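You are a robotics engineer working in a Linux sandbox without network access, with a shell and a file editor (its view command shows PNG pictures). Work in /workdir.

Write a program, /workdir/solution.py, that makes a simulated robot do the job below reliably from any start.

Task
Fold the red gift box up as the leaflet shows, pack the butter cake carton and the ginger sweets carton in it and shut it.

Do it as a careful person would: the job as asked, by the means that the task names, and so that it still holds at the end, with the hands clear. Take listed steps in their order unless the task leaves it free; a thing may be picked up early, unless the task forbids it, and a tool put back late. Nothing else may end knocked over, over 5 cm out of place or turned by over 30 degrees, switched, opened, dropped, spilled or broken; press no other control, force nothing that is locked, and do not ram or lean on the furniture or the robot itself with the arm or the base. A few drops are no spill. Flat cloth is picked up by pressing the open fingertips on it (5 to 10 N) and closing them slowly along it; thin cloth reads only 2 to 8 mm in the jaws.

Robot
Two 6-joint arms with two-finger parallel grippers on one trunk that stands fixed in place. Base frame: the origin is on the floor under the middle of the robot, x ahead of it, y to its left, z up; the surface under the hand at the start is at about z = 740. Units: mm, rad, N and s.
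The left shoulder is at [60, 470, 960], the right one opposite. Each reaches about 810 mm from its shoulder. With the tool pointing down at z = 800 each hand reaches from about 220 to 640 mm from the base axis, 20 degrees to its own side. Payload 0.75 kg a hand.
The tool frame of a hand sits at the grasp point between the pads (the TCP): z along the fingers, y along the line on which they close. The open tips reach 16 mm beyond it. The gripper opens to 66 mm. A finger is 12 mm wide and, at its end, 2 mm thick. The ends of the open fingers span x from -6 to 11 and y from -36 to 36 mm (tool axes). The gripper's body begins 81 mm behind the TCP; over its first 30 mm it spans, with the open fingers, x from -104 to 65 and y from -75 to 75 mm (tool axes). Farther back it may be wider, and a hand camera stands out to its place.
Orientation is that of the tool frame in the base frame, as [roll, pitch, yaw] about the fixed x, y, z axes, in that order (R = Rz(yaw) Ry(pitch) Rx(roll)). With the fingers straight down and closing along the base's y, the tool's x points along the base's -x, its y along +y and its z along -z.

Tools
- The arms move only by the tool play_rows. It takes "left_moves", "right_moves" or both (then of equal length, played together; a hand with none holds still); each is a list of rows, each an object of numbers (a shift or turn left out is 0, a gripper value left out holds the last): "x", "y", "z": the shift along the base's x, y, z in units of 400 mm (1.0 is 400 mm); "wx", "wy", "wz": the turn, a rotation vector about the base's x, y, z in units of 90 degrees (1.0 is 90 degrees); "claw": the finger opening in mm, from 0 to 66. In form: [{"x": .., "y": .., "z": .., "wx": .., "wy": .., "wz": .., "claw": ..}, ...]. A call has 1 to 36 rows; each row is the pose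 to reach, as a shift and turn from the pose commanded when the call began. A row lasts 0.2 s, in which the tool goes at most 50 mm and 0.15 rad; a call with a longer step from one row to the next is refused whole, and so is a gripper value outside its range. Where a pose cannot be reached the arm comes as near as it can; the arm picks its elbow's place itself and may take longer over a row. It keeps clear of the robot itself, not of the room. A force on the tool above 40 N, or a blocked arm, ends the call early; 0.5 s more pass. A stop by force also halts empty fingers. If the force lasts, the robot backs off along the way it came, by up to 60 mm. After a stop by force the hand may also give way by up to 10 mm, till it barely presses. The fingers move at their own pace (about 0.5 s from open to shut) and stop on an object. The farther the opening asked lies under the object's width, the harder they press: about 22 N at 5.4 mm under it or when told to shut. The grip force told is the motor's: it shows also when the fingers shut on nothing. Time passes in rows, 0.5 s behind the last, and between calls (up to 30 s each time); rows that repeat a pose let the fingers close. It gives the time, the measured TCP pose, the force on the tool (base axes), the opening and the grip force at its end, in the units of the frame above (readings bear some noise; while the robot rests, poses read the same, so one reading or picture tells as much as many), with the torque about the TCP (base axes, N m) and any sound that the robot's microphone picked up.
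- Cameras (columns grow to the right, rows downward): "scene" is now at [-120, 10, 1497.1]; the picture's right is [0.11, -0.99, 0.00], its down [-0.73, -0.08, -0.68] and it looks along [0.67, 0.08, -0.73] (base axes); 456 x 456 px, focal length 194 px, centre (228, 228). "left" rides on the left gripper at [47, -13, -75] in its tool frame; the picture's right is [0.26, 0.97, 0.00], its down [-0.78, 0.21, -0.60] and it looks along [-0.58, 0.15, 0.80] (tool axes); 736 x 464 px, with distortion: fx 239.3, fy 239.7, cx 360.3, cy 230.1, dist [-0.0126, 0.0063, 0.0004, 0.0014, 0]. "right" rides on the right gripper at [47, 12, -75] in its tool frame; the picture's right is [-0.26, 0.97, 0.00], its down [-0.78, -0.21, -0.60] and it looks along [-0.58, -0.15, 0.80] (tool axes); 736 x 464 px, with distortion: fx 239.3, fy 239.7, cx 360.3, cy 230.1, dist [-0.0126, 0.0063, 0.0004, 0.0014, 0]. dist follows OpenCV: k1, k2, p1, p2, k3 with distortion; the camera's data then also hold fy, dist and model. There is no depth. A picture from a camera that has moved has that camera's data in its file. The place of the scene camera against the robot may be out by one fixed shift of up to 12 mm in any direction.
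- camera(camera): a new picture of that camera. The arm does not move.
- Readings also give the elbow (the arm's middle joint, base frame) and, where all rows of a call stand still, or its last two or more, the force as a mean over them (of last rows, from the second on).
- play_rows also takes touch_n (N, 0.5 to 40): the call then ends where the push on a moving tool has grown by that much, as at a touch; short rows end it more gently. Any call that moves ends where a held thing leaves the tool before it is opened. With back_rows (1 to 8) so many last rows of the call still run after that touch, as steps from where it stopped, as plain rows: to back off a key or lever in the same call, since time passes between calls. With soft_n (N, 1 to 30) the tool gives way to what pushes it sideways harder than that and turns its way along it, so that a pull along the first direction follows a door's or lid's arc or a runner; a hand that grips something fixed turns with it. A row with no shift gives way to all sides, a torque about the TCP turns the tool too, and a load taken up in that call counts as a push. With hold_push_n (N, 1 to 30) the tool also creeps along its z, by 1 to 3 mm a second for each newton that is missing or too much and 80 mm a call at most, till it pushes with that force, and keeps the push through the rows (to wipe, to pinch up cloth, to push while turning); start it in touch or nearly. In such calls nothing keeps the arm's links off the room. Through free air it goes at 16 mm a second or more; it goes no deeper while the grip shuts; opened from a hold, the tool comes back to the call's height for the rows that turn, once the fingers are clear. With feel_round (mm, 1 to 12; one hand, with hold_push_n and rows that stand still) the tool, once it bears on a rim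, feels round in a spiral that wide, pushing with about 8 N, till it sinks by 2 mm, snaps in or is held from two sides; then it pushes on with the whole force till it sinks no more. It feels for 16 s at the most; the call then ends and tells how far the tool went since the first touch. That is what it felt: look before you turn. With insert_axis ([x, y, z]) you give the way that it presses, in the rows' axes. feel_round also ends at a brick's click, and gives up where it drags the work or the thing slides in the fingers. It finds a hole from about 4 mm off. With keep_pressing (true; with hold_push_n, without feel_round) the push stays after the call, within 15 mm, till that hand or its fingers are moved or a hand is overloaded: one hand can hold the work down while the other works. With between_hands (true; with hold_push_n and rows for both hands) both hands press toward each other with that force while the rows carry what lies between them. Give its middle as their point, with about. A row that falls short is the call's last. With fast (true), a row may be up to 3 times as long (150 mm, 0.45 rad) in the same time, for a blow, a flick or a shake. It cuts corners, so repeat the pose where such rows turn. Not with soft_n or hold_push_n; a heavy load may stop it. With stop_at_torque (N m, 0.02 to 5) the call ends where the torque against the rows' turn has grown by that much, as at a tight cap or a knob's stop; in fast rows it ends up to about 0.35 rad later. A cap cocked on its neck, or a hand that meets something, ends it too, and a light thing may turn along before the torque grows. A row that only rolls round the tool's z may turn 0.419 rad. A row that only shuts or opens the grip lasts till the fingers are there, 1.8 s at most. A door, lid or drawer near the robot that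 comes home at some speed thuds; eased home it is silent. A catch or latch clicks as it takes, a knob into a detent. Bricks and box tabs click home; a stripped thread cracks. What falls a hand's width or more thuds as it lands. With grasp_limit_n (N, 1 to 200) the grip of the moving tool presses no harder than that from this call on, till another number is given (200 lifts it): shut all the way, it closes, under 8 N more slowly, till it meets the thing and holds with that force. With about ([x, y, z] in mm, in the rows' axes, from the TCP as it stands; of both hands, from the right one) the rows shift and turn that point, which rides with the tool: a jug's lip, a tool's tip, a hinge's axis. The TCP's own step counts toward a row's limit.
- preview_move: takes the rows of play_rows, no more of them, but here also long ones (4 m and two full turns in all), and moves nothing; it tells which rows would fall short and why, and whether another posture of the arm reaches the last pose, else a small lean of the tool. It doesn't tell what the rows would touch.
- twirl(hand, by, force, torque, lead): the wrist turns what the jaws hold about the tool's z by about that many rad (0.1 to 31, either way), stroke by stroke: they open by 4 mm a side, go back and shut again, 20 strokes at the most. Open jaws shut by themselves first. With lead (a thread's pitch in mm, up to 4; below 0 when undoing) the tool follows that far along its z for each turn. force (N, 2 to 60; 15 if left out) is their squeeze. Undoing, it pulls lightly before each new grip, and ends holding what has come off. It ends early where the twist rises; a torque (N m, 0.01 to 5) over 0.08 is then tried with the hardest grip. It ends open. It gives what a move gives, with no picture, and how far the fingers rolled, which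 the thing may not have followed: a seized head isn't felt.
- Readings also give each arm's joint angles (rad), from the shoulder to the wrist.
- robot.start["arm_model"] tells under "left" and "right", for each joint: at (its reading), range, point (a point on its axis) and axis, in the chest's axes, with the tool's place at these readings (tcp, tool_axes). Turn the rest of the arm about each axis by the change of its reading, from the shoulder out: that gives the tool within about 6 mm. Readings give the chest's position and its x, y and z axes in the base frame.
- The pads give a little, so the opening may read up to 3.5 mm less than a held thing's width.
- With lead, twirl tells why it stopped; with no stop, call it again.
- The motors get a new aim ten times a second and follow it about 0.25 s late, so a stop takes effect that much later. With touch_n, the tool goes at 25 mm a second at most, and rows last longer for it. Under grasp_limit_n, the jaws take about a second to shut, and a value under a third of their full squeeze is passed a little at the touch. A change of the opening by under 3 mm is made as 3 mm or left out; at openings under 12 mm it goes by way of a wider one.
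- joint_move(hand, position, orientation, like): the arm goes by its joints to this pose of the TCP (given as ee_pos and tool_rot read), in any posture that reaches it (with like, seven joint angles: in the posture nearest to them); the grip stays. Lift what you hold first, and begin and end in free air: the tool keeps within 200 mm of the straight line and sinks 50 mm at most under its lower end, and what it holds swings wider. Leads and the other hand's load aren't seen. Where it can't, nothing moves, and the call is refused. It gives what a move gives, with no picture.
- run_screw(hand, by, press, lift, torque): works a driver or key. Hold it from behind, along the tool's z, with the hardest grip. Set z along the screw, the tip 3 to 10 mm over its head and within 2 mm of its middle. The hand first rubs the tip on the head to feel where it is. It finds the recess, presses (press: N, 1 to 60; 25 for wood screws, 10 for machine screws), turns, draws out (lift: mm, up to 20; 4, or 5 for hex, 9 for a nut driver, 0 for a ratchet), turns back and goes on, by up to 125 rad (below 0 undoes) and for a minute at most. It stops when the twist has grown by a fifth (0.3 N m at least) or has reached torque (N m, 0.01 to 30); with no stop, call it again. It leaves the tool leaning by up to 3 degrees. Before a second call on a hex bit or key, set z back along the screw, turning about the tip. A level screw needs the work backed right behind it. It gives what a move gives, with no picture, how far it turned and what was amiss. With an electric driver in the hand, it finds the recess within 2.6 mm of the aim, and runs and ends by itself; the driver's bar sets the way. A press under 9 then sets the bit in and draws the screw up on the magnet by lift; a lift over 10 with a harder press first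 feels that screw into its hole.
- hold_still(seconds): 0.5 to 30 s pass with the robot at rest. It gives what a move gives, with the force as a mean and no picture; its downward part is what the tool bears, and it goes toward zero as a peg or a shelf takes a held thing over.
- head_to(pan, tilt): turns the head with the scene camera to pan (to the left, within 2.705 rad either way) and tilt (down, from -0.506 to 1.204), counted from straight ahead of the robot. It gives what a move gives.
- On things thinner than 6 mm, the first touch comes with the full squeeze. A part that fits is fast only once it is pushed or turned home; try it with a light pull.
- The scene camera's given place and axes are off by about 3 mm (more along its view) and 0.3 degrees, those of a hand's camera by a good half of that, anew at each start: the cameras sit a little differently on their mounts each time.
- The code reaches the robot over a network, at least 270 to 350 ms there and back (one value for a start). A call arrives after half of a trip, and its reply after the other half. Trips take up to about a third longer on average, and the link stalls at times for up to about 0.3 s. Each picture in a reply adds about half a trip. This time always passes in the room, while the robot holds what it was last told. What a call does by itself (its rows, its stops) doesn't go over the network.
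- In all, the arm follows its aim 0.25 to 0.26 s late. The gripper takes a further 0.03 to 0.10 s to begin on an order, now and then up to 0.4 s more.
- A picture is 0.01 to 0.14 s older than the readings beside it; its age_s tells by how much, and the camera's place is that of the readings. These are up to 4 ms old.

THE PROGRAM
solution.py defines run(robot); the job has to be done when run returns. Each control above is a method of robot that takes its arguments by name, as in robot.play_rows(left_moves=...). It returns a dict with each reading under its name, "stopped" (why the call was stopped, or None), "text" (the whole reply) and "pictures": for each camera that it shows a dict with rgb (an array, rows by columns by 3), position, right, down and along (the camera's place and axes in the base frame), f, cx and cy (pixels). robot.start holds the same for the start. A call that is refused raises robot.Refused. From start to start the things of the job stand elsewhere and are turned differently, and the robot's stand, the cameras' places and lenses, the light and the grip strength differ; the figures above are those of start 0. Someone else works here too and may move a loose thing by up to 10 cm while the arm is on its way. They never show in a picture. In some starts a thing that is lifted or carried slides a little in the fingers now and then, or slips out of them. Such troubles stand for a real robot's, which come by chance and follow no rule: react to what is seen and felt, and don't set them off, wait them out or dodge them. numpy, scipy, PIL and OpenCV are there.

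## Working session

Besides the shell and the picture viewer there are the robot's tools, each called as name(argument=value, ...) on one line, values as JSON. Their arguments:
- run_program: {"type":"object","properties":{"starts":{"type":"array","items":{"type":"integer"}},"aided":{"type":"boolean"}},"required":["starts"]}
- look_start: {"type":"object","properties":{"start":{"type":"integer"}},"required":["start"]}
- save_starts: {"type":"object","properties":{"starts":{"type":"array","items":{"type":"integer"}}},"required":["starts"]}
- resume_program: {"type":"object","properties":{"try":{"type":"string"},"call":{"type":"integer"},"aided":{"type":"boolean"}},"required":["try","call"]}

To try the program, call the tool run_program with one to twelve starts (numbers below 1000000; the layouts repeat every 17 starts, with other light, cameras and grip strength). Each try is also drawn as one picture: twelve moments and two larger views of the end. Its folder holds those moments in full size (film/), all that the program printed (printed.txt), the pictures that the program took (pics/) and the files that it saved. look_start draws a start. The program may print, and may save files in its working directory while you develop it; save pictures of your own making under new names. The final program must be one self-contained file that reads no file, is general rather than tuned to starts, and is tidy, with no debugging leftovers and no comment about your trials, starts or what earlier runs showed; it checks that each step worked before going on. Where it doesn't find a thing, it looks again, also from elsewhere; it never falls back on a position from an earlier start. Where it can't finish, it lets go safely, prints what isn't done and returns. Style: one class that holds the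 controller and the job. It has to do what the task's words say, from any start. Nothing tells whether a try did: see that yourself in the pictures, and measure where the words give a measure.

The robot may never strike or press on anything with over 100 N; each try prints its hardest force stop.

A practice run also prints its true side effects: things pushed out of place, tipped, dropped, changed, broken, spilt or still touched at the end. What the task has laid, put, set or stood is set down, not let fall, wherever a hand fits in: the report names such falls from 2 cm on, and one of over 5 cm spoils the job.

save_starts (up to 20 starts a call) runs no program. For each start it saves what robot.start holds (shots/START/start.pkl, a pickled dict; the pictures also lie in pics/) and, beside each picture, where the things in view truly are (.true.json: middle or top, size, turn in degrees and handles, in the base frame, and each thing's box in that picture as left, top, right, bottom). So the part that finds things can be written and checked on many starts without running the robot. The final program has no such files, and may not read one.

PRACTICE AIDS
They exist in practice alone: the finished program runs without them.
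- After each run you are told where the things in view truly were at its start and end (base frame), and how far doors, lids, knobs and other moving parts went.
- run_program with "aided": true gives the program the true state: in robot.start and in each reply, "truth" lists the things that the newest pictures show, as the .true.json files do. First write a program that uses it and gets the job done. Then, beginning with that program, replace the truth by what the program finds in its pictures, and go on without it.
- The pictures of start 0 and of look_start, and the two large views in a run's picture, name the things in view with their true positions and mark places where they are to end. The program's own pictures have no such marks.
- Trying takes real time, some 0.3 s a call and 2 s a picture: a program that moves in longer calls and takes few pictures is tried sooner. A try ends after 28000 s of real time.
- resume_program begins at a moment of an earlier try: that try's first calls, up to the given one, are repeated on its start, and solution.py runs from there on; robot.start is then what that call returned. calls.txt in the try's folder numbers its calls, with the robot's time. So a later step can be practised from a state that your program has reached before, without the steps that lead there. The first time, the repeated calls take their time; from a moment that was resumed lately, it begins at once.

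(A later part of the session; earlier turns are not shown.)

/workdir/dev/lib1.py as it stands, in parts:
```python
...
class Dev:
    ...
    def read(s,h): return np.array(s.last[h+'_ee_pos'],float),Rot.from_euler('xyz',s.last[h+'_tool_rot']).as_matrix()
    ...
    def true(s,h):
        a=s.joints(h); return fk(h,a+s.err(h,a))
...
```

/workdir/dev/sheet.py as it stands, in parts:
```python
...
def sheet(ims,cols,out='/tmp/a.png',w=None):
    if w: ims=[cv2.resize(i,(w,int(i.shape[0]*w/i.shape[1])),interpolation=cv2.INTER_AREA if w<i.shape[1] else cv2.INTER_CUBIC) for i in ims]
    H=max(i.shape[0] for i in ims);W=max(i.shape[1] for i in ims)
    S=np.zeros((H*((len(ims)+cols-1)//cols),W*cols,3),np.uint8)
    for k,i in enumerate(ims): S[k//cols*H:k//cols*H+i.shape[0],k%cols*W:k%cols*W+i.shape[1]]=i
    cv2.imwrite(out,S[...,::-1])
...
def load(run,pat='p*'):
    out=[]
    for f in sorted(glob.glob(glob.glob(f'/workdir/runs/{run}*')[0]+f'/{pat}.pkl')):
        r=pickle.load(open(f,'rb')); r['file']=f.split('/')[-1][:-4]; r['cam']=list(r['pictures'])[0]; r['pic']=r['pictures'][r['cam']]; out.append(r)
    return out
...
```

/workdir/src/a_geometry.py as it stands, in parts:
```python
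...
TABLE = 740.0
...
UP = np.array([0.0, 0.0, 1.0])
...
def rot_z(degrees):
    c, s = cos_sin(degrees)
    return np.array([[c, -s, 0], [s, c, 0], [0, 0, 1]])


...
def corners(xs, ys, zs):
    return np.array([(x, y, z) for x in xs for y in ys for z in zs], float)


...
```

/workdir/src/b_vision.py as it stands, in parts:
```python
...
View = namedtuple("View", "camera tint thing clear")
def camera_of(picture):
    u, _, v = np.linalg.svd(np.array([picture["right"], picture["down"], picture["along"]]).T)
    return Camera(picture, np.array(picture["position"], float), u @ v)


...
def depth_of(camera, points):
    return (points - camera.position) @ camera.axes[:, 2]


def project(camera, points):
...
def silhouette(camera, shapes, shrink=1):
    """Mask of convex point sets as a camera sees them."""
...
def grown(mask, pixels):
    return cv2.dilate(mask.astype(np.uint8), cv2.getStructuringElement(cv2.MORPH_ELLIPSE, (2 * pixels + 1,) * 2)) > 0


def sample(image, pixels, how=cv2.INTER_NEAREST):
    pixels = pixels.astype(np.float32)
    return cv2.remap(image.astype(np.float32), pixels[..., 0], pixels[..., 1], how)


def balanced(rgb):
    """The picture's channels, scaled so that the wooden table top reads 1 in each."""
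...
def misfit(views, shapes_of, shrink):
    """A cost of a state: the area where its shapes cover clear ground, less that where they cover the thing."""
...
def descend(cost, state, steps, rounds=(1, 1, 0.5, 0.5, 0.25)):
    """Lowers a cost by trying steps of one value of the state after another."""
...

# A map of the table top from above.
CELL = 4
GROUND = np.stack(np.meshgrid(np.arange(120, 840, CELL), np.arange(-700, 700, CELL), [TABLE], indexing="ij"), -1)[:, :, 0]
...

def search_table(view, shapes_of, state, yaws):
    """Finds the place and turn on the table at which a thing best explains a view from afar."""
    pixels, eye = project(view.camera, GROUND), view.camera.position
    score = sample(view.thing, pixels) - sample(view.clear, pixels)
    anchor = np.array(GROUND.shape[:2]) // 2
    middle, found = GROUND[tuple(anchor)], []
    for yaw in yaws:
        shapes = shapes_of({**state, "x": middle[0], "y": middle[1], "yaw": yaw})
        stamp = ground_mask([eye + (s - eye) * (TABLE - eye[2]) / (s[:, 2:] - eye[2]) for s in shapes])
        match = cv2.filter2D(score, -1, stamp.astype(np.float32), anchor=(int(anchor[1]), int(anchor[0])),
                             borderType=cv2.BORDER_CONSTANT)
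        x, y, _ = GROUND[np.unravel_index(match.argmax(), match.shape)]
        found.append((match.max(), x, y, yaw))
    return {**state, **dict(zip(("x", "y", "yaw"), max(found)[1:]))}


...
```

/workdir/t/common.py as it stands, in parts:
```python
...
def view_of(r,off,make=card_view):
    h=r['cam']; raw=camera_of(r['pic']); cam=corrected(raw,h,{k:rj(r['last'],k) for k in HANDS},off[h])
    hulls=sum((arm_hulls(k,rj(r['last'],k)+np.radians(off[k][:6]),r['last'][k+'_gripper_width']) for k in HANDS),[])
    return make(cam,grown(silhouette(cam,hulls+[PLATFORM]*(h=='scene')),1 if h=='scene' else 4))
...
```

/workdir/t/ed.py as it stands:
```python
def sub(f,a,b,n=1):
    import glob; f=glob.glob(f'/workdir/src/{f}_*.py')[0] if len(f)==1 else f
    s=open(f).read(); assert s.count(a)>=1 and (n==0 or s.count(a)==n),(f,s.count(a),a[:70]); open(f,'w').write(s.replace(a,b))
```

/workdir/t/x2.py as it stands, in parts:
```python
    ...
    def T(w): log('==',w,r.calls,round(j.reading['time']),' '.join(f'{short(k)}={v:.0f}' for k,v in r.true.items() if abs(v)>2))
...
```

```bash
cd /workdir; tail -n 20 dev/e3[5-9].py | cut -c1-330; grep -h "L=" runs/0[23]*/log.txt | cut -c1-150 | head -8; for r in 059 060 063 064; do echo $r; cut -c1-150 runs/$r*/log.txt | tail -24; done
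```

```text
==> dev/e35.py <==
def run(robot):
    d=Dev(robot); P=d.P; d.frame()
    def G(l,tag,v=5,**k):
        d.go(left=l,v=v,quiet=True,**k); A=d.ang
        log(d.calls,tag,[A[k] for k in('lo','lt','li','F','B')],on('li',A,-223.4,0)[::2],d.tip('left'),d.state()[:20],d.last['left_gripper_width'],d.last['left_gripper_force'],d.last['left_contact_force'])
    def U(x,z,t,c,w=None,N=0):
        R=d.B@Rx(rad(22))@aim(0,t,-90); o=TIP+[0,-(c if w is None else w)/2,0]
        return (d.c+d.B@np.array([x,-5,z])-R@o,R,c,o,np.array([0,0,-N]))
    G([U(-74,26,0,24,N=2),U(-74,24,-20,35,N=2)],'tilt',4)
    G([U(-76,24,-20,0,31,N=4)]*3,'pinch')
    G([U(-79,24,-14,0,25,N=4)]*2,'-14',3)
    G([U(-82,24,-8,0,18,N=4)]*2,'-8',3)
    G([U(-85,24,-2,0,11,N=4)]*2,'-2',3)
    G([U(-85,24,3,0,10,N=4)]*2,'3',3)
    G([U(-85,24,-6,0,12,N=10)]*2,'-6',3)
    G([U(-85,24,-14,0,18,N=12)]*2,'-14',3)
    G([U(-85,24,-14,22,N=4)]*3,'open',3)
    G([U(-75,24,-14,36)]*3,'open',3)

==> dev/e36.py <==
def run(robot):
    d=Dev(robot); P=d.P; d.frame()
    sweep(d,'right',90); d.pic('scene'); need(d.ang['ro']>30)
    up(d,'left',100); d.frame(); I=lambda *a:II(d,'left',*a)
    travel(d,left=[I(-120,130,0,0,60)]); d.go(left=[I(-78,85,0,0,70)],quiet=True)
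    d.go(left=[I(-78,72,4,0,70),I(-78,70,12,0,70),I(-78,70,20,0,70)],v=4,tag='ridge'); d.go(left=I(-78,70,12,0,70),tag='ridge'); d.frame()
    roll(d,'right'); d.pic('scene')
    I=lambda *a:II(d,'right',*a); d.frame()
    travel(d,right=[I(-120,130,0,0,60)]); d.go(right=[I(-78,85,0,0,70)],quiet=True)
    d.go(right=[I(-78,72,4,0,70),I(-78,70,12,0,70),I(-78,70,20,0,70)],v=4,tag='ridge')
    up(d,'right',60); up(d,'left',60); d.pic('scene')

==> dev/e37.py <==
def run(robot):
    d=Dev(robot); P=d.P; d.frame()
    I=lambda *a:II(d,'right',*a)
    d.go(right=[I(-78,72,4,0,70),I(-78,70,14,0,70)],v=4,tag='ridge')
    up(d,'right',60,quiet=True); up(d,'left',60,quiet=True)
    travel(d,right=[P([250,0,130],180,20,0,66)],left=[P([-250,0,130],0,20,0,66)])
    pack(d,'left','butter cake carton',3); travel(d,left=[P([-250,-20,130],0,20,0,66)])
    pack(d,'right','ginger sweets carton',23); travel(d,right=[P([250,-20,130],180,20,0,66)]); d.pic('scene'); d.pic('left'); d.pic('right')

==> dev/e38.py <==
def run(robot):
    d=Dev(robot); P=d.P; d.frame(); h='right'
    Rp=d.B@Rx(rad(7))@aim(180,6,0); Q=lambda y,z,cl:(d.c+d.B@[0,y,z+10]-Rp@TIP,Rp,cl,TIP,np.zeros(3))
    d.go(right=[Q(-3,76,0),Q(4,46,0),Q(6,30,0)],v=8,tag='set'); d.go(right=[Q(6,30,54)]*3+[Q(-3,72,54),Q(-25,85,40)],v=12,tag='out'); log(d.things['ginger sweets carton'])
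    ridge(d,'right',10); ridge(d,'left',10); c0=d.c.copy(); y0=d.things['red gift box']['yaw']; W={h:[] for h in HANDS}
    for f in np.linspace(0,1,8):
        d.c=c0*(1-f)+f*np.array([367,-3,740]); d.B=Rz(rad(y0*(1-f)-90*f))
        for h in HANDS: W[h].append(P(*M(h,[-78,-15,70],0,70,0,56,F=(0,0,-8))))
    d.go(**W,v=8,tag='drag'); d.frame(); log(d.c); up(d,'left',60,quiet=True); up(d,'right',30,quiet=True); d.frame(); ridge(d,'right')
    tuck(d,'left'); d.pic('scene'); d.frame(); wing(d,'left'); d.pic('scene'); d.pic('left')
    up(d,'right',60,quiet=True); d.frame(); ridge(d,'left',y=-22); wing(d,'right'); d.pic('scene'); d.pic('right')

==> dev/e39.py <==
def run(robot):
    d=Dev(robot); P=d.P; d.frame()
    I=lambda z,N=0,y=-35,c=30:P([-79,y,z],0,70,0,c,F=(0,0,-N))
    d.go(left=[I(78,0,-22,56),I(78),I(70,13),I(70,13)],v=6,quiet=True)
    shut(d)
34 60 L [-77.2  81.9  36.7] e [-4.2 -2.  -8.4] F [  1  15 -14] | [0 0 2] -91 t0 F=1 B=57 L=-1 rfe=1 lbe=17 lw=-4
35 90 L [-77.9  57.4  43.9] e [-4.9 -1.1 -9.1] F [ -1  13 -13] | [ 0 -1  2] -92 t0 F=1 B=90 L=-1 rfe=1 lbe=16 lw=-16
43 90 L [-79.2  64.1  47.6] e [-5.2  1.6 -5.4] F [-5  7 -6] | [ 2 -6  1] -98 t0 F=1 B=93 L=-5 rfe=1 lbe=16 lt=1 lw=-23
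44 122 L [-79.8  47.8  54. ] e [-5.8 13.5  5.7] F [-1 25  1] | [ 2 -6  3] -98 t1 F=1 B=112 L=-5 rfe=1 lbe=16 lo=-5 lt=4 ro=1 lw=-34
40 122 L [-72.1  31.9  41.4] e [ 2.9 -2.1 -3.2] F [-3 -5  5] | [-1 -1  1] -92 t0 F=1 B=123 L=-3 rfe=1 lbe=-2 rbe=1 lw=-10
42 press L [-72.   31.3  40.9] e [ 3.  -2.6 -3.7] F [-2 -3 10] | [-1 -1  1] -92 t0 F=1 B=124 L=-4 rfe=1 lbe=-2 rbe=1 lw=-10
43  R [-30.2 -21.1  10.8] e [ 0.5 -3.6 -9.9] F [-14   5  -8] | [-1 -2  2] -91 t0 F=1 B=123 L=-4 rfe=1 lbe=-2 lw=-10
38 122 L [-72.4  31.3  40.5] e [ 2.6 -2.6 -4.1] F [-3 -7  5] | [-1  2  1] -92 t0 F=1 B=127 L=-2 rfe=1 lbe=-2 lw=-7
059
180 45 R [145.9 -25.9  69.3] e [-1.  -0.9  0.6] F [ 3  0 -7] | [0 0 1] -99 t0 ro=44 rt=7 ri=36
181 90 R [ 86.9 -26.2  81.5] e [-0.2 -1.2 -0.5] F [0 1 7] | [0 0 1] -99 t0 rbe=90 ro=90 rt=12 ri=37
182 off R [199.2 -24.9  78.6] e [-0.6  0.1  1. ] F [-7  7 -8] | [0 0 1] -99 t0 rbe=87 ro=44 rt=1 ri=24
184  L [-30.2   1.2 100. ] e [-2.2  0.9 -4.7] F [-2  0 -8] | [-1  0  1] -99 t0 
187 ridge L [-75.5  -1.7  69.8] e [ 2.5 -1.7 -0.2] F [ -6 -16  33] | [0 0 1] -99 t0 lt=94 li=86
188 ridge L [-75.5  -1.7  69.9] e [ 2.5 -1.7 -0.1] F [ -5 -13  25] | [0 0 1] -99 t0 
191 90 [90.7, 12.3, 23.9, 89.4, 90.9, 96.7, 97.0] [89.4 80.7] | [-1  1  1] -99 t0 40.9
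192 16 [90.7, 98.5, 17.8, 89.4, 90.7, 99.0, 99.1] [74.1 71.3] | [-2  2  1] -99 t0 39.5
193 40 [90.4, 98.7, 36.5, 89.4, 90.7, 94.3, 94.2] [72.2 66.3] | [-2  2  1] -99 t0 40.1
194 lift [51.2, 56.8, 24.3, 89.4, 90.7, 89.6, 87.4] [150.4  78.8] | [-2  2  1] -99 t0 44.2
195 on [82.8, 78.7, 38.8, 89.4, 90.7, 89.6, 89.1] [68.  61.6] | [-2  2  1] -99 t0 34.8
196 d [89.1, 98.2, 62.8, 89.4, 90.7, 89.5, 89.5] [70.8 31.1] | [-2  2  1] -99 t0 25.4
197 tilt [89.1, 97.9, 63.1, 89.4, 90.7, 89.5, 89.5] [67.7 27.7] | [-2  2  1] -99 t0 33.6
198 pinch [90.4, 69.9, 110.2, 89.4, 90.6, 90.0, 90.0] [77.1 29.7] | [-2  3  1] -99 t0 17.5
199 back [89.9, 69.3, 109.6, 89.3, 90.6, 89.5, 89.5] [82.3 22.2] | [-1  3  1] -99 t0 14.8
200 shut [90.0, 70.1, 110.0, 89.3, 90.6, 89.6, 89.6] [84.  21.9] | [0 2 1] -99 t0 lt 8.6
!! ['heard: click, click']
201 rock [90.4, 79.9, 100.5, 89.2, 90.6, 90.0, 89.9] [80.4 30.5] | [0 2 7] -99 t4 rt 12.5
202 back [89.7, 80.5, 99.8, 89.4, 90.5, 89.5, 89.5] [85.7 17.9] | [1 1 2] -100 t0 r 15.0
203 shut [89.7, 80.5, 99.9, 89.4, 90.5, 89.5, 89.5] [86.4 19.1] | [3 0 3] -100 t1  8.8
204 rock [90.4, 81.7, 98.7, 87.2, 90.5, 90.0, 89.9] [86.  16.3] | [3 0 3] -100 t1 F 17.0
205 open [89.7, 83.2, 97.2, 87.3, 90.5, 89.5, 89.5] [87.  11.4] | [2 0 3] -100 t1 r 25.8
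206 out [89.6, 83.2, 96.1, 89.2, 90.5, 89.5, 89.5] [75.7 95.1] | [2 0 2] -100 t0 F 30.4
!! ['stopped in row 6 (right hand): the force on the tool passed its limit at 40 N (the readings are from after the']
060
210 ridge R [78.2 -0.6 73.8] e [ 0.2 -0.6  3.8] F [ 18 -10  30] | [0 0 1] -100 t0 ro=90 rt=94 ri=86
216 down L [-368.5  -87.1    9.2] e [-1.9 -1.2  0.2] F [0 4 4] | [-1  0  1] -100 t0 lt=94 ro=90 rt=93
217 grip L [-368.4  -88.     7.8] e [-1.7 -2.  -1.2] F [-1  5  5] | [-1  0  1] -100 t0 
47.0 3.9
218 lift L [-368.5  -84.6  100.3] e [-1.9  1.4  1.3] F [ 0  0 -8] | [-1  0  1] -100 t0 
220 in L [-1.4  3.7 29.6] e [-1.4 -0.3 -2.4] F [-10 -12   2] | [0 0 1] -100 t0 
221 set L [-0.   7.3 14.3] e [-0.   1.3 -0.7] F [ -8 -10   4] | [1 1 2] -100 t0 B=90
{'name': 'butter cake carton', 'centre': [399.0, 30.0, 756.0], 'size': [110.0, 48.0, 20.0], 'yaw': -100.0, 'tilt': 7, 'foot_top_z': [744.0, 769.0]}
222 open L [-0.8  6.5 14.3] e [-0.8  0.5 -0.7] F [-1 -2  1] | [1 2 1] -100 t0 
223 out L [ -1.  -26.2  88.7] e [-1.  -1.2 -5.3] F [12 11 -3] | [1 2 1] -100 t0 
{'name': 'butter cake carton', 'centre': [399.0, 31.0, 753.0], 'size': [110.0, 48.0, 20.0], 'yaw': -100.0, 'tilt': 0, 'foot_top_z': [743.0, 763.0]}
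227 down R [288.3  62.3   8.9] e [ 1.6  0.6 -1.1] F [-3  3  5] | [1 2 1] -100 t0 
228 grip R [289.   61.7   7.4] e [ 2.4  0.  -2.6] F [-4  3  4] | [1 2 1] -100 t0 
47.5 3.9
229 lift R [287.7  63.2  99.1] e [ 1.   1.5 -0.9] F [ 1 -2 -7] | [1 2 1] -100 t0 
063
277 15 R [ 63.5  30.5 167.6] e [ 1.5  2.  -4.1] F [-5 11 -4] | [-1  0  1] -95 t0 L=22
278 26 R [ 64.8  14.7 163.3] e [ 2.8  6.  -1.1] F [-5 13 -4] | [ 0 -2  1] -96 t0 L=29
279  L [-77.9 -38.8  80.8] e [ 1.1 -3.8 -4.2] F [  4   7 -10] | [ 0 -3  1] -98 t0 lo=90 lw=93
281 52 R [ 62.3 -29.2 131.4] e [ 0.3  0.8 -1.9] F [-4  4  4] | [ 2 -7  1] -100 t0 L=56 lw=92
284 A L [-3.4 17.9 88.6] e [ 1.6 -5.8 -7.1] F [ 8 13 -1] | [ 3 -8  1] -100 t0 
285 V off R [ 63.3 -27.8 155.5] e [ 1.3 -1.3 -2.6] F [ 1 -1 -7] | [ 3 -8  1] -100 t0 L=55
287 100 R [ 17.2 -52.   94.3] e [ 2.2  1.  -2.6] F [ 5 -3  7] | [2 3 1] -98 t0 L=63 T=94
288 118 R [ 17.4 -37.9  89.9] e [ 2.4  2.2 -1.5] F [ 9 -6  6] | [ 1 16  1] -95 t0 F=91 L=66 T=96
289 74 L [-5.2 12.2 79. ] e [-0.2 -2.4 -2.7] F [ 5 10  5] | [-1 16  1] -93 t0 L=80 T=69
291 off R [ -4.6 -79.4  99.4] e [ 0.4  0.6 -2. ] F [ 3 -1 -8] | [-1 16  1] -93 t0 L=82 T=62
292 88 L [-4.8  9.2 71.7] e [ 0.2 -2.5  0.6] F [-6 -3 20] | [-1 15  1] -93 t0 L=87 T=46
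295 4 R [ 24.9 -45.2  73.4] e [-0.1  0.8  2.4] F [10 -8 15] | [-1 15  1] -93 t0 T=42
296 9 R [ 24.8 -44.9  73.2] e [-0.2  1.1  2.2] F [12 -7 18] | [-1 15  1] -93 t0 
297 15 R [ 24.8 -45.5  72.3] e [-0.2  0.5  1.3] F [10 -7 26] | [-1 15  1] -93 t0 T=44
298  L [ -4.7  11.8 125.4] e [ 0.3  0.1 -5.7] F [-1 -1 -6] | [-1 15  1] -93 t0 T=46
299  R [ 24.8 -45.4 130.2] e [-0.2  0.6 -0.8] F [ 1 -2 -6] | [-2 16  1] -93 t0 L=54 T=54
300 wait 3 | [-2 16  1] -93 t0 
064
277 15 R [ 17.   22.4 168.4] e [ 2.   2.2 -5.8] F [-6 11 -3] | [-1  0  1] -95 t0 L=22
278 26 R [ 16.8   9.9 162. ] e [ 1.8  6.  -0.1] F [-7 12 -2] | [-1  0  1] -95 t0 L=29
279  L [-78.1 -39.5  80.2] e [ 0.9 -4.5 -4.8] F [  4   8 -10] | [-1  0  1] -95 t0 L=30 lo=90 lw=94
281 stop L [-5.9 58.9 45.8] e [-0.9 -2.1 -9.2] F [ 9 20 -8] | [-1  0  1] -96 t0 lw=92
282 45 R [ 15.9 -22.  136. ] e [ 0.9  0.5 -1.5] F [-7  9 -5] | [-1  0  1] -96 t0 L=49 T=65
283 wide R [ 15.2 -26.1 131.7] e [0.2 2.  1.3] F [-7  9 -5] | [-1  0  1] -96 t0 L=45 T=68
285 100 R [ 15.8 -18.3 124.1] e [0.8 4.  4.5] F [-3  3  0] | [-1  0  1] -96 t0 L=44 T=107
286 120 R [ 17.3  -8.5 120.5] e [2.3 8.1 3.4] F [-1  0  5] | [1 2 1] -94 t0 L=41 T=128
287 66 R [ 17.8 -23.4  94.6] e [2.8 7.4 1.6] F [-5  3  7] | [1 2 1] -94 t0 L=65 T=126
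288 73 R [ 18.5 -29.8  83.2] e [ 3.5  4.7 -3.3] F [ 7 -5  7] | [2 1 1] -94 t0 L=77 T=122
290 86 R [ 15.6 -44.9  77.4] e [ 0.6  1.  -2.4] F [ 4 -3  8] | [2 1 1] -94 t0 L=91 T=88
291 5 R [ 14.6 -44.4  76.6] e [-0.4  1.7  2.6] F [10 -5 14] | [2 1 1] -94 t0 
292 10 R [ 14.6 -44.2  76.3] e [-0.4  1.9  2.3] F [11 -7 21] | [2 1 1] -94 t0 
293 15 R [ 14.6 -43.9  76.1] e [-0.4  2.2  2.1] F [12 -5 26] | [2 1 1] -94 t0 
295  R [ 14.5 -45.9 132.2] e [-0.5  0.2 -1.8] F [-7  8 -8] | [2 1 1] -94 t0 
296 wait 3 | [2 1 1] -94 t0 
```

```bash
cd /workdir/t; ls ../shots; cat > c1.py <<'E'
from common import *
ims=[]
for n in range(0,17,2):
    s=pickle.load(open(f'../shots/{n}/start.pkl','rb')); T=json.load(open(f'../shots/{n}/pics/000_scene.true.json'))['things']
    c=camera_of(s['pictures']['scene'])
    for t in T:
        if t['name'].endswith('carton') and not t['name'].startswith('goal'):
            x,y=project(c,np.array(t['centre'])).astype(int); ims.append(cv2.resize(c.lens['rgb'][y-18:y+18,x-22:x+22],None,fx=4,fy=4,interpolation=cv2.INTER_NEAREST))
sheet(ims,6,'/tmp/b.png'); ims=[]
for run in('070_start0','066_start5','070_start14'):
    R=load(run,'p0[0-9]*')
    for k in('butter cake carton','ginger sweets carton'):
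        best=None
        for r in R:
            if r['cam']=='scene': continue
            c=camera_of(r['pic']); p=np.array(r['things'][k]['centre']); x,y=project(c,p); d=np.linalg.norm(p-c.position)
            if depth_of(c,p)>30 and 60<x<680 and 30<y<170 and (best is None or d<best[0]): best=d,int(x),int(y),c
        if best: d,x,y,c=best; ims.append(cv2.resize(c.lens['rgb'][max(0,y-60):y+60,max(0,x-88):x+88],None,fx=2,fy=2))
sheet(ims,3); a=cv2.imread('/tmp/a.png'); b=cv2.imread('/tmp/b.png'); sheet([b[...,::-1],a[...,::-1]],1)
E
python3 c1.py
```

```text
0
1
10
11
12
13
14
15
16
2
3
4
5
6
7
8
9
```

View /tmp/a.png

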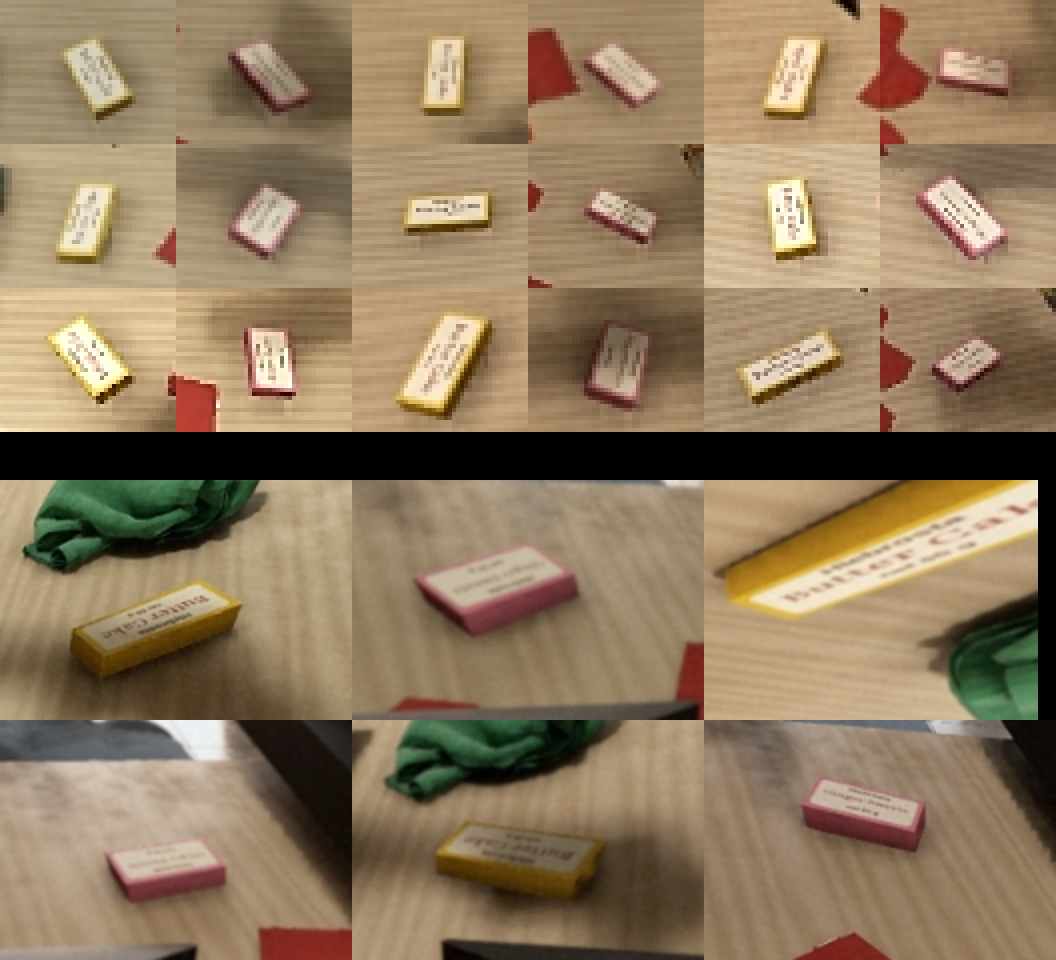

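```bash
cd /workdir/t; python3 - <<'E'
from ed import sub
sub('b','''# A map of the table top from above.''','''CARTONS = {"butter cake": (110, 48, 20), "ginger sweets": (85, 48, 18)}


def carton_shapes(carton):
    length, width, height = CARTONS[carton["name"]]
    block = corners((-length / 2, length / 2), (-width / 2, width / 2), (0, height))
    return [block @ rot_z(carton["yaw"]).T + [carton["x"], carton["y"], TABLE + carton["z"]]]


def carton_colour(name, rgb):
    """Mask of the butter cake carton's yellow or the ginger sweets carton's pink."""
    r, g, b = balanced(rgb) + 0.05
    if name == "butter cake":
        return (b < 0.72 * g) & (r > 0.9 * g) & (r < 1.4 * g) & (g > 0.3)
    return (r > 1.17 * g) & (b > 1.17 * g) & (b > 0.8 * r) & (b < 1.3 * r) & (r > 0.3)


def on_level(camera, pixels, height):
    """Where the rays through some pixels meet a level plane."""
    lens = camera.lens
    matrix = np.array([[lens["f"], 0, lens["cx"]], [0, lens.get("fy", lens["f"]), lens["cy"]], [0, 0, 1.0]])
    flat = cv2.undistortPoints(pixels.reshape(-1, 1, 2) + 0.5, matrix, np.array(lens.get("dist", np.zeros(5)), float))
    rays = np.insert(flat[:, 0], 2, 1, 1) @ camera.axes.T
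    return camera.position + rays * (height - camera.position[2]) / np.minimum(rays[:, 2:], -0.01)


def find_carton(name, camera, hidden, level=0, guesses=()):
    """The state of a carton lying at some height over the table, or None if no patch of its colour has its shape."""
    coloured = carton_colour(name, camera.lens["rgb"]) & ~hidden
    if "dist" in camera.lens:
        coloured &= cv2.blur(coloured.astype(np.float32), (3, 3)) > 0.4
    r, _, b = balanced(camera.lens["rgb"])
    count, patches = cv2.connectedComponents(grown(coloured, 5 if "dist" in camera.lens else 2).astype(np.uint8))
    best, found = 0.8 if "dist" in camera.lens else 0.62, None
    for number in np.flatnonzero(np.bincount(patches[coloured], minlength=count) > 25):
        hull = cv2.convexHull(cv2.findNonZero((coloured & (patches == number)).astype(np.uint8)))
        (x, y), sides, turn = cv2.minAreaRect(on_level(camera, hull, TABLE + level + 14)[:, :2].astype(np.float32))
        if not (30 < min(sides) < 90 and 50 < max(sides) < CARTONS[name][0] + 35):
            continue
        patch = cv2.fillConvexPoly(np.zeros(hidden.shape, np.uint8), hull, 1) > 0
        on_paper = (b > 1.25 * r)[grown(patch, 5) & ~patch & ~hidden].mean() > 0.4
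        cost = misfit([View(camera, None, patch & ~hidden, ~patch & ~hidden)], carton_shapes, 1)
        guess = {"name": name, "x": x, "y": y, "z": level, "yaw": turn + 90 * (sides[1] > sides[0])}
        state = descend(cost, min([guess, *guesses], key=cost), {"x": 2, "y": 2, "yaw": 2})
        outline = silhouette(camera, carton_shapes(state)) > 0
        overlap = (outline & patch)[~hidden].sum() / (outline | patch)[~hidden].sum()
        if overlap > best and not on_paper:
            best, found = overlap, state
    return found


# A map of the table top from above.''')
E
cat > c2.py <<'E'
from common import *
Z={'left':np.zeros(12),'right':np.zeros(12),'scene':np.zeros(6)}
def err(f,t):
    return 'NONE' if f is None else '%d,%d,%d'%(f['x']-t['centre'][0],f['y']-t['centre'][1],(f['yaw']-t['yaw']+90)%180-90)
t0=time.time()
for d in sorted(os.listdir('../shots'),key=int):
    s=pickle.load(open(f'../shots/{d}/start.pkl','rb')); T={t['name']:t for t in json.load(open(f'../shots/{d}/pics/000_scene.true.json'))['things']}
    cam,hid=view_of(dict(cam='scene',pic=s['pictures']['scene'],last=s),Z,lambda *a:a)
    print(d,*[err(find_carton(k,cam,hid),T[k+' carton']) for k in CARTONS],end=' | ')
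print(time.time()-t0)
for run in sys.argv[1:]:
    R=load(run); off=R[-1]['offsets']; out={}
    for r in R:
        cam,hid=view_of(r,off,lambda *a:a)
        for k in CARTONS:
            f=find_carton(k,cam,hid)
            if f or r['cam']=='scene': out.setdefault((k,r['cam']=='scene'),[]).append(err(f,r['things'][k+' carton']))
    from collections import Counter
    for k,v in out.items(): print(run,k,dict(Counter(v)))
E
python3 c2.py 070_start0 066_start5 070_start14 2>&1 | cut -c1-700
```

```text
0 NONE NONE | 1 NONE NONE | 2 NONE NONE | 3 NONE NONE | 4 -199,-1213,-73 NONE | 5 2,-5,-6 NONE | 6 NONE NONE | 7 NONE 0,7,0 | 8 NONE NONE | 9 -2,-1,-1 NONE | 10 NONE NONE | 11 NONE NONE | 12 2,-1,-1 NONE | 13 NONE NONE | 14 NONE NONE | 15 NONE NONE | 16 NONE NONE | 1.0395846366882324
070_start0 ('butter cake', True) {'NONE': 42}
070_start0 ('ginger sweets', True) {'NONE': 42}
070_start0 ('butter cake', False) {'-2,1,0': 1, '-4,1,0': 1}
070_start0 ('ginger sweets', False) {'0,4,0': 1}
066_start5 ('butter cake', True) {'-2,-1,0': 2, '-3,-1,-1': 2, '-3,-2,0': 1, '-3,0,0': 4, '-3,0,-1': 2, 'NONE': 1, '-2,0,0': 1, '-2,-1,-1': 1}
066_start5 ('ginger sweets', True) {'NONE': 14}
066_start5 ('butter cake', False) {'-2,-3,0': 1, '-6,-1,0': 1}
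070_start14 ('butter cake', True) {'2,-4,-4': 1, '5,-3,-3': 1, '0,-3,-4': 2, '3,-1,-2': 3, '3,0,-3': 2, '-8,-18,-20': 1, 'NONE': 6, '3,0,0': 1, '0,-5,-6': 1, '4,1,-1': 1, '4,-1,-2': 1, '6,-3,-2': 1, '3,0,1': 1, '4,-6,-6': 1, '5,1,-1': 1, '4,1,0': 2, '4,0,0': 2, '3,-4,-3': 1, '0,-3,-5': 1, '3,-4,-4': 1, '107,-1021,46': 1, '3,0,4': 1, '121,-1017,23': 1, '3,-1,-3': 3, '4,0,5': 1, '6,1,2': 1, '4,2,-1': 1, '4,0,-2': 2, '5,0,3': 1, '3,-2,-3': 1, '7,0,0': 1}
070_start14 ('ginger sweets', True) {'NONE': 45}
070_start14 ('butter cake', False) {'2,-3,-2': 1, '2,-2,2': 1, '10,-2,-1': 1, '0,-4,-1': 1}
```

```bash
cd /workdir/t; python3 - <<'E'
from ed import sub
s=open('../src/b_vision.py').read()
a=s.index('def find_carton'); b=s.index('# A map of the table')
s=s[:a]+'''def fit_carton(name, camera, hidden, level=0, guesses=()):
    """A carton's state from close by, lying at some height over the table; None if no coloured patch has its shape."""
    coloured = carton_colour(name, cv2.blur(camera.lens["rgb"], (2, 2))) & ~hidden
    count, patches = cv2.connectedComponents(grown(coloured, 5).astype(np.uint8))
    best, found = 0.8, None
    for number in np.flatnonzero(np.bincount(patches[coloured], minlength=count) > 100):
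        hull = cv2.convexHull(cv2.findNonZero((coloured & (patches == number)).astype(np.uint8)))
        (x, y), sides, turn = cv2.minAreaRect(on_level(camera, hull, TABLE + level + 14)[:, :2].astype(np.float32))
        if not (30 < min(sides) < 90 and 50 < max(sides) < CARTONS[name][0] + 35):
            continue
        patch = cv2.fillConvexPoly(np.zeros(hidden.shape, np.uint8), hull, 1) > 0
        cost = misfit([View(camera, None, patch & ~hidden, ~patch & ~hidden)], carton_shapes, 1)
        guess = {"name": name, "x": x, "y": y, "z": level, "yaw": turn + 90 * (sides[1] > sides[0])}
        state = descend(cost, min([guess, *guesses], key=cost), {"x": 2, "y": 2, "yaw": 2})
        outline = silhouette(camera, carton_shapes(state)) > 0
        overlap = (outline & patch)[~hidden].sum() / (outline | patch)[~hidden].sum()
        if overlap > best:
            best, found = overlap, state
    return found


'''+s[b:]
open('../src/b_vision.py','w').write(s)
sub('b','''def search_table(''','''def bare_table(camera, hidden):
    """Map of where the wooden table top is seen."""
    r, g, b = balanced(cv2.blur(camera.lens["rgb"], (3, 3))) + 0.02
    wood = (np.abs(r / g - 1) < 0.12) & (np.abs(b / g - 1.02) < 0.17) & (g > 0.3) & ~hidden
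    return sample(wood, project(camera, GROUND)) > 0


def spot_carton(name, camera, hidden):
    """The rough place of a carton's colour on the table, seen from afar; None if there is too little of it."""
    coloured = sample(carton_colour(name, camera.lens["rgb"]) & ~hidden, project(camera, GROUND + 8 * UP))
    coloured *= (cv2.blur(bare_table(camera, hidden).astype(np.float32), (35, 35)) > 0.25) & (GROUND[..., 0] < 640)
    amount = cv2.boxFilter(coloured, -1, (27, 27), normalize=False)
    if amount.max() < 15:
        return None
    near = np.abs(GROUND - GROUND[np.unravel_index(amount.argmax(), amount.shape)]).max(2) < 56
    return GROUND[near & (coloured > 0)].mean(0)[:2]


def search_table(''')
E
cat > c2.py <<'E'
from common import *
Z={'left':np.zeros(12),'right':np.zeros(12),'scene':np.zeros(6)}
def err(f,t): return '%d,%d,%d'%(f['x']-t['centre'][0],f['y']-t['centre'][1],(f['yaw']-t['yaw']+90)%180-90)
def e2(k,cam,hid,t):
    f=spot_carton(k,cam,hid); m=grown(silhouette(cam,carton_shapes(dict(name=k,x=t['centre'][0],y=t['centre'][1],z=0,yaw=t['yaw']))),4)
    return ('NONE' if f is None else '%d'%np.linalg.norm(f-t['centre'][:2]))+'/%d'%carton_colour(k,cam.lens['rgb'])[m].sum()+('' if spot_carton(k,cam,hid|m) is None else 'FALSE')
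ims=[]
for d in sorted(os.listdir('../shots'),key=int):
    s=pickle.load(open(f'../shots/{d}/start.pkl','rb')); T={t['name']:t for t in json.load(open(f'../shots/{d}/pics/000_scene.true.json'))['things']}
    cam,hid=view_of(dict(cam='scene',pic=s['pictures']['scene'],last=s),Z,lambda *a:a)
    print(d,*[e2(k,cam,hid,T[k+' carton']) for k in CARTONS],end=' | ')
for run in sys.argv[1:]:
    R=load(run); off=R[-1]['offsets']; out={}
    for r in R:
        cam,hid=view_of(r,off,lambda *a:a)
        if r['file']=='p004_scene': ims+=[np.dstack([sample(c,project(cam,GROUND)) for c in cam.lens['rgb'].transpose(2,0,1)]).astype(np.uint8)[::-1,::-1],np.dstack([bare_table(cam,hid)]*3).astype(np.uint8)[::-1,::-1]*255]
        for k in CARTONS:
            t=r['things'][k+' carton']
            if r['cam']=='scene': out.setdefault((k,1),[]).append(e2(k,cam,hid,t))
            elif f:=fit_carton(k,cam,hid): out.setdefault((k,0),[]).append(err(f,t))
    for k,v in out.items(): print('\n',run,k,*v[::1+2*k[1]],end='')
sheet(ims,4)
E
python3 c2.py 070_start0 066_start5 070_start14 070_start1 2>&1 | cut -c1-700
```

```text
0 896/21FALSE 16/11 | 1 25/93FALSE NONE/0 | 2 937/44FALSE NONE/0 | 3 16/87 NONE/0 | 4 946/62FALSE NONE/0 | 5 1006/139FALSE NONE/10 | 6 41/32FALSE 16/21 | 7 17/78FALSE 15/50 | 8 14/45FALSE NONE/1 | 9 857/116FALSE NONE/2 | 10 32/32FALSE 23/51 | 11 20/83FALSE 15/39 | 12 861/48FALSE NONE/0 | 13 999/43FALSE NONE/1 | 14 995/109FALSE NONE/0 | 15 24/51FALSE NONE/0 | 16 21/49FALSE NONE/5 | 
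 070_start0 ('butter cake', 1) 45/46 45/42 52/20 52/23 41/33 35/27 38/22 39/31 39/26 52/18 52/20 52/18 35/25 36/24
 070_start0 ('ginger sweets', 1) 20/37 24/24 36/49 32/47 26/53 25/44 38/53 16/39 24/56 18/45 19/46 19/46 13/24 26/52
 070_start0 ('butter cake', 0) -6,1,0
 070_start0 ('ginger sweets', 0) 1,4,0
 066_start5 ('butter cake', 1) 12/176FALSE 21/179 20/185FALSE 23/168 20/182FALSE
 066_start5 ('ginger sweets', 1) 24/15 NONE/1 NONE/12 NONE/11 18/22
 066_start5 ('butter cake', 0) -3,-4,0 -5,-3,0
 070_start14 ('butter cake', 1) 13/142FALSE 12/146FALSE 19/83FALSE 12/151FALSE 9/107FALSE 14/99FALSE 12/145FALSE 9/107FALSE 11/100FALSE 23/74FALSE 20/73FALSE 22/73FALSE 15/126 18/88FALSE 14/98FALSE
 070_start14 ('ginger sweets', 1) NONE/1 NONE/0 NONE/2 NONE/1 NONE/0 NONE/0 NONE/2 NONE/0 NONE/0 NONE/1 NONE/0 NONE/0 NONE/1 NONE/0 NONE/2
 070_start14 ('butter cake', 0) 3,0,0 1,-3,0 1,0,0 2,-6,0
 070_start1 ('butter cake', 1) 20/165 20/105 51/80 19/168 20/171 22/183 20/169 22/170 23/175 36/96 29/91 35/94 23/150 22/142
 070_start1 ('ginger sweets', 1) NONE/7 NONE/6 NONE/1 NONE/7 NONE/12 NONE/8 NONE/6 22/17 NONE/11 28/12 NONE/3 22/13 25/13 NONE/6
 070_start1 ('butter cake', 0) 3,-6,1 1,-1,0 0,-24,15
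 070_start1 ('ginger sweets', 0) 0,1,0 4,2,-1
```

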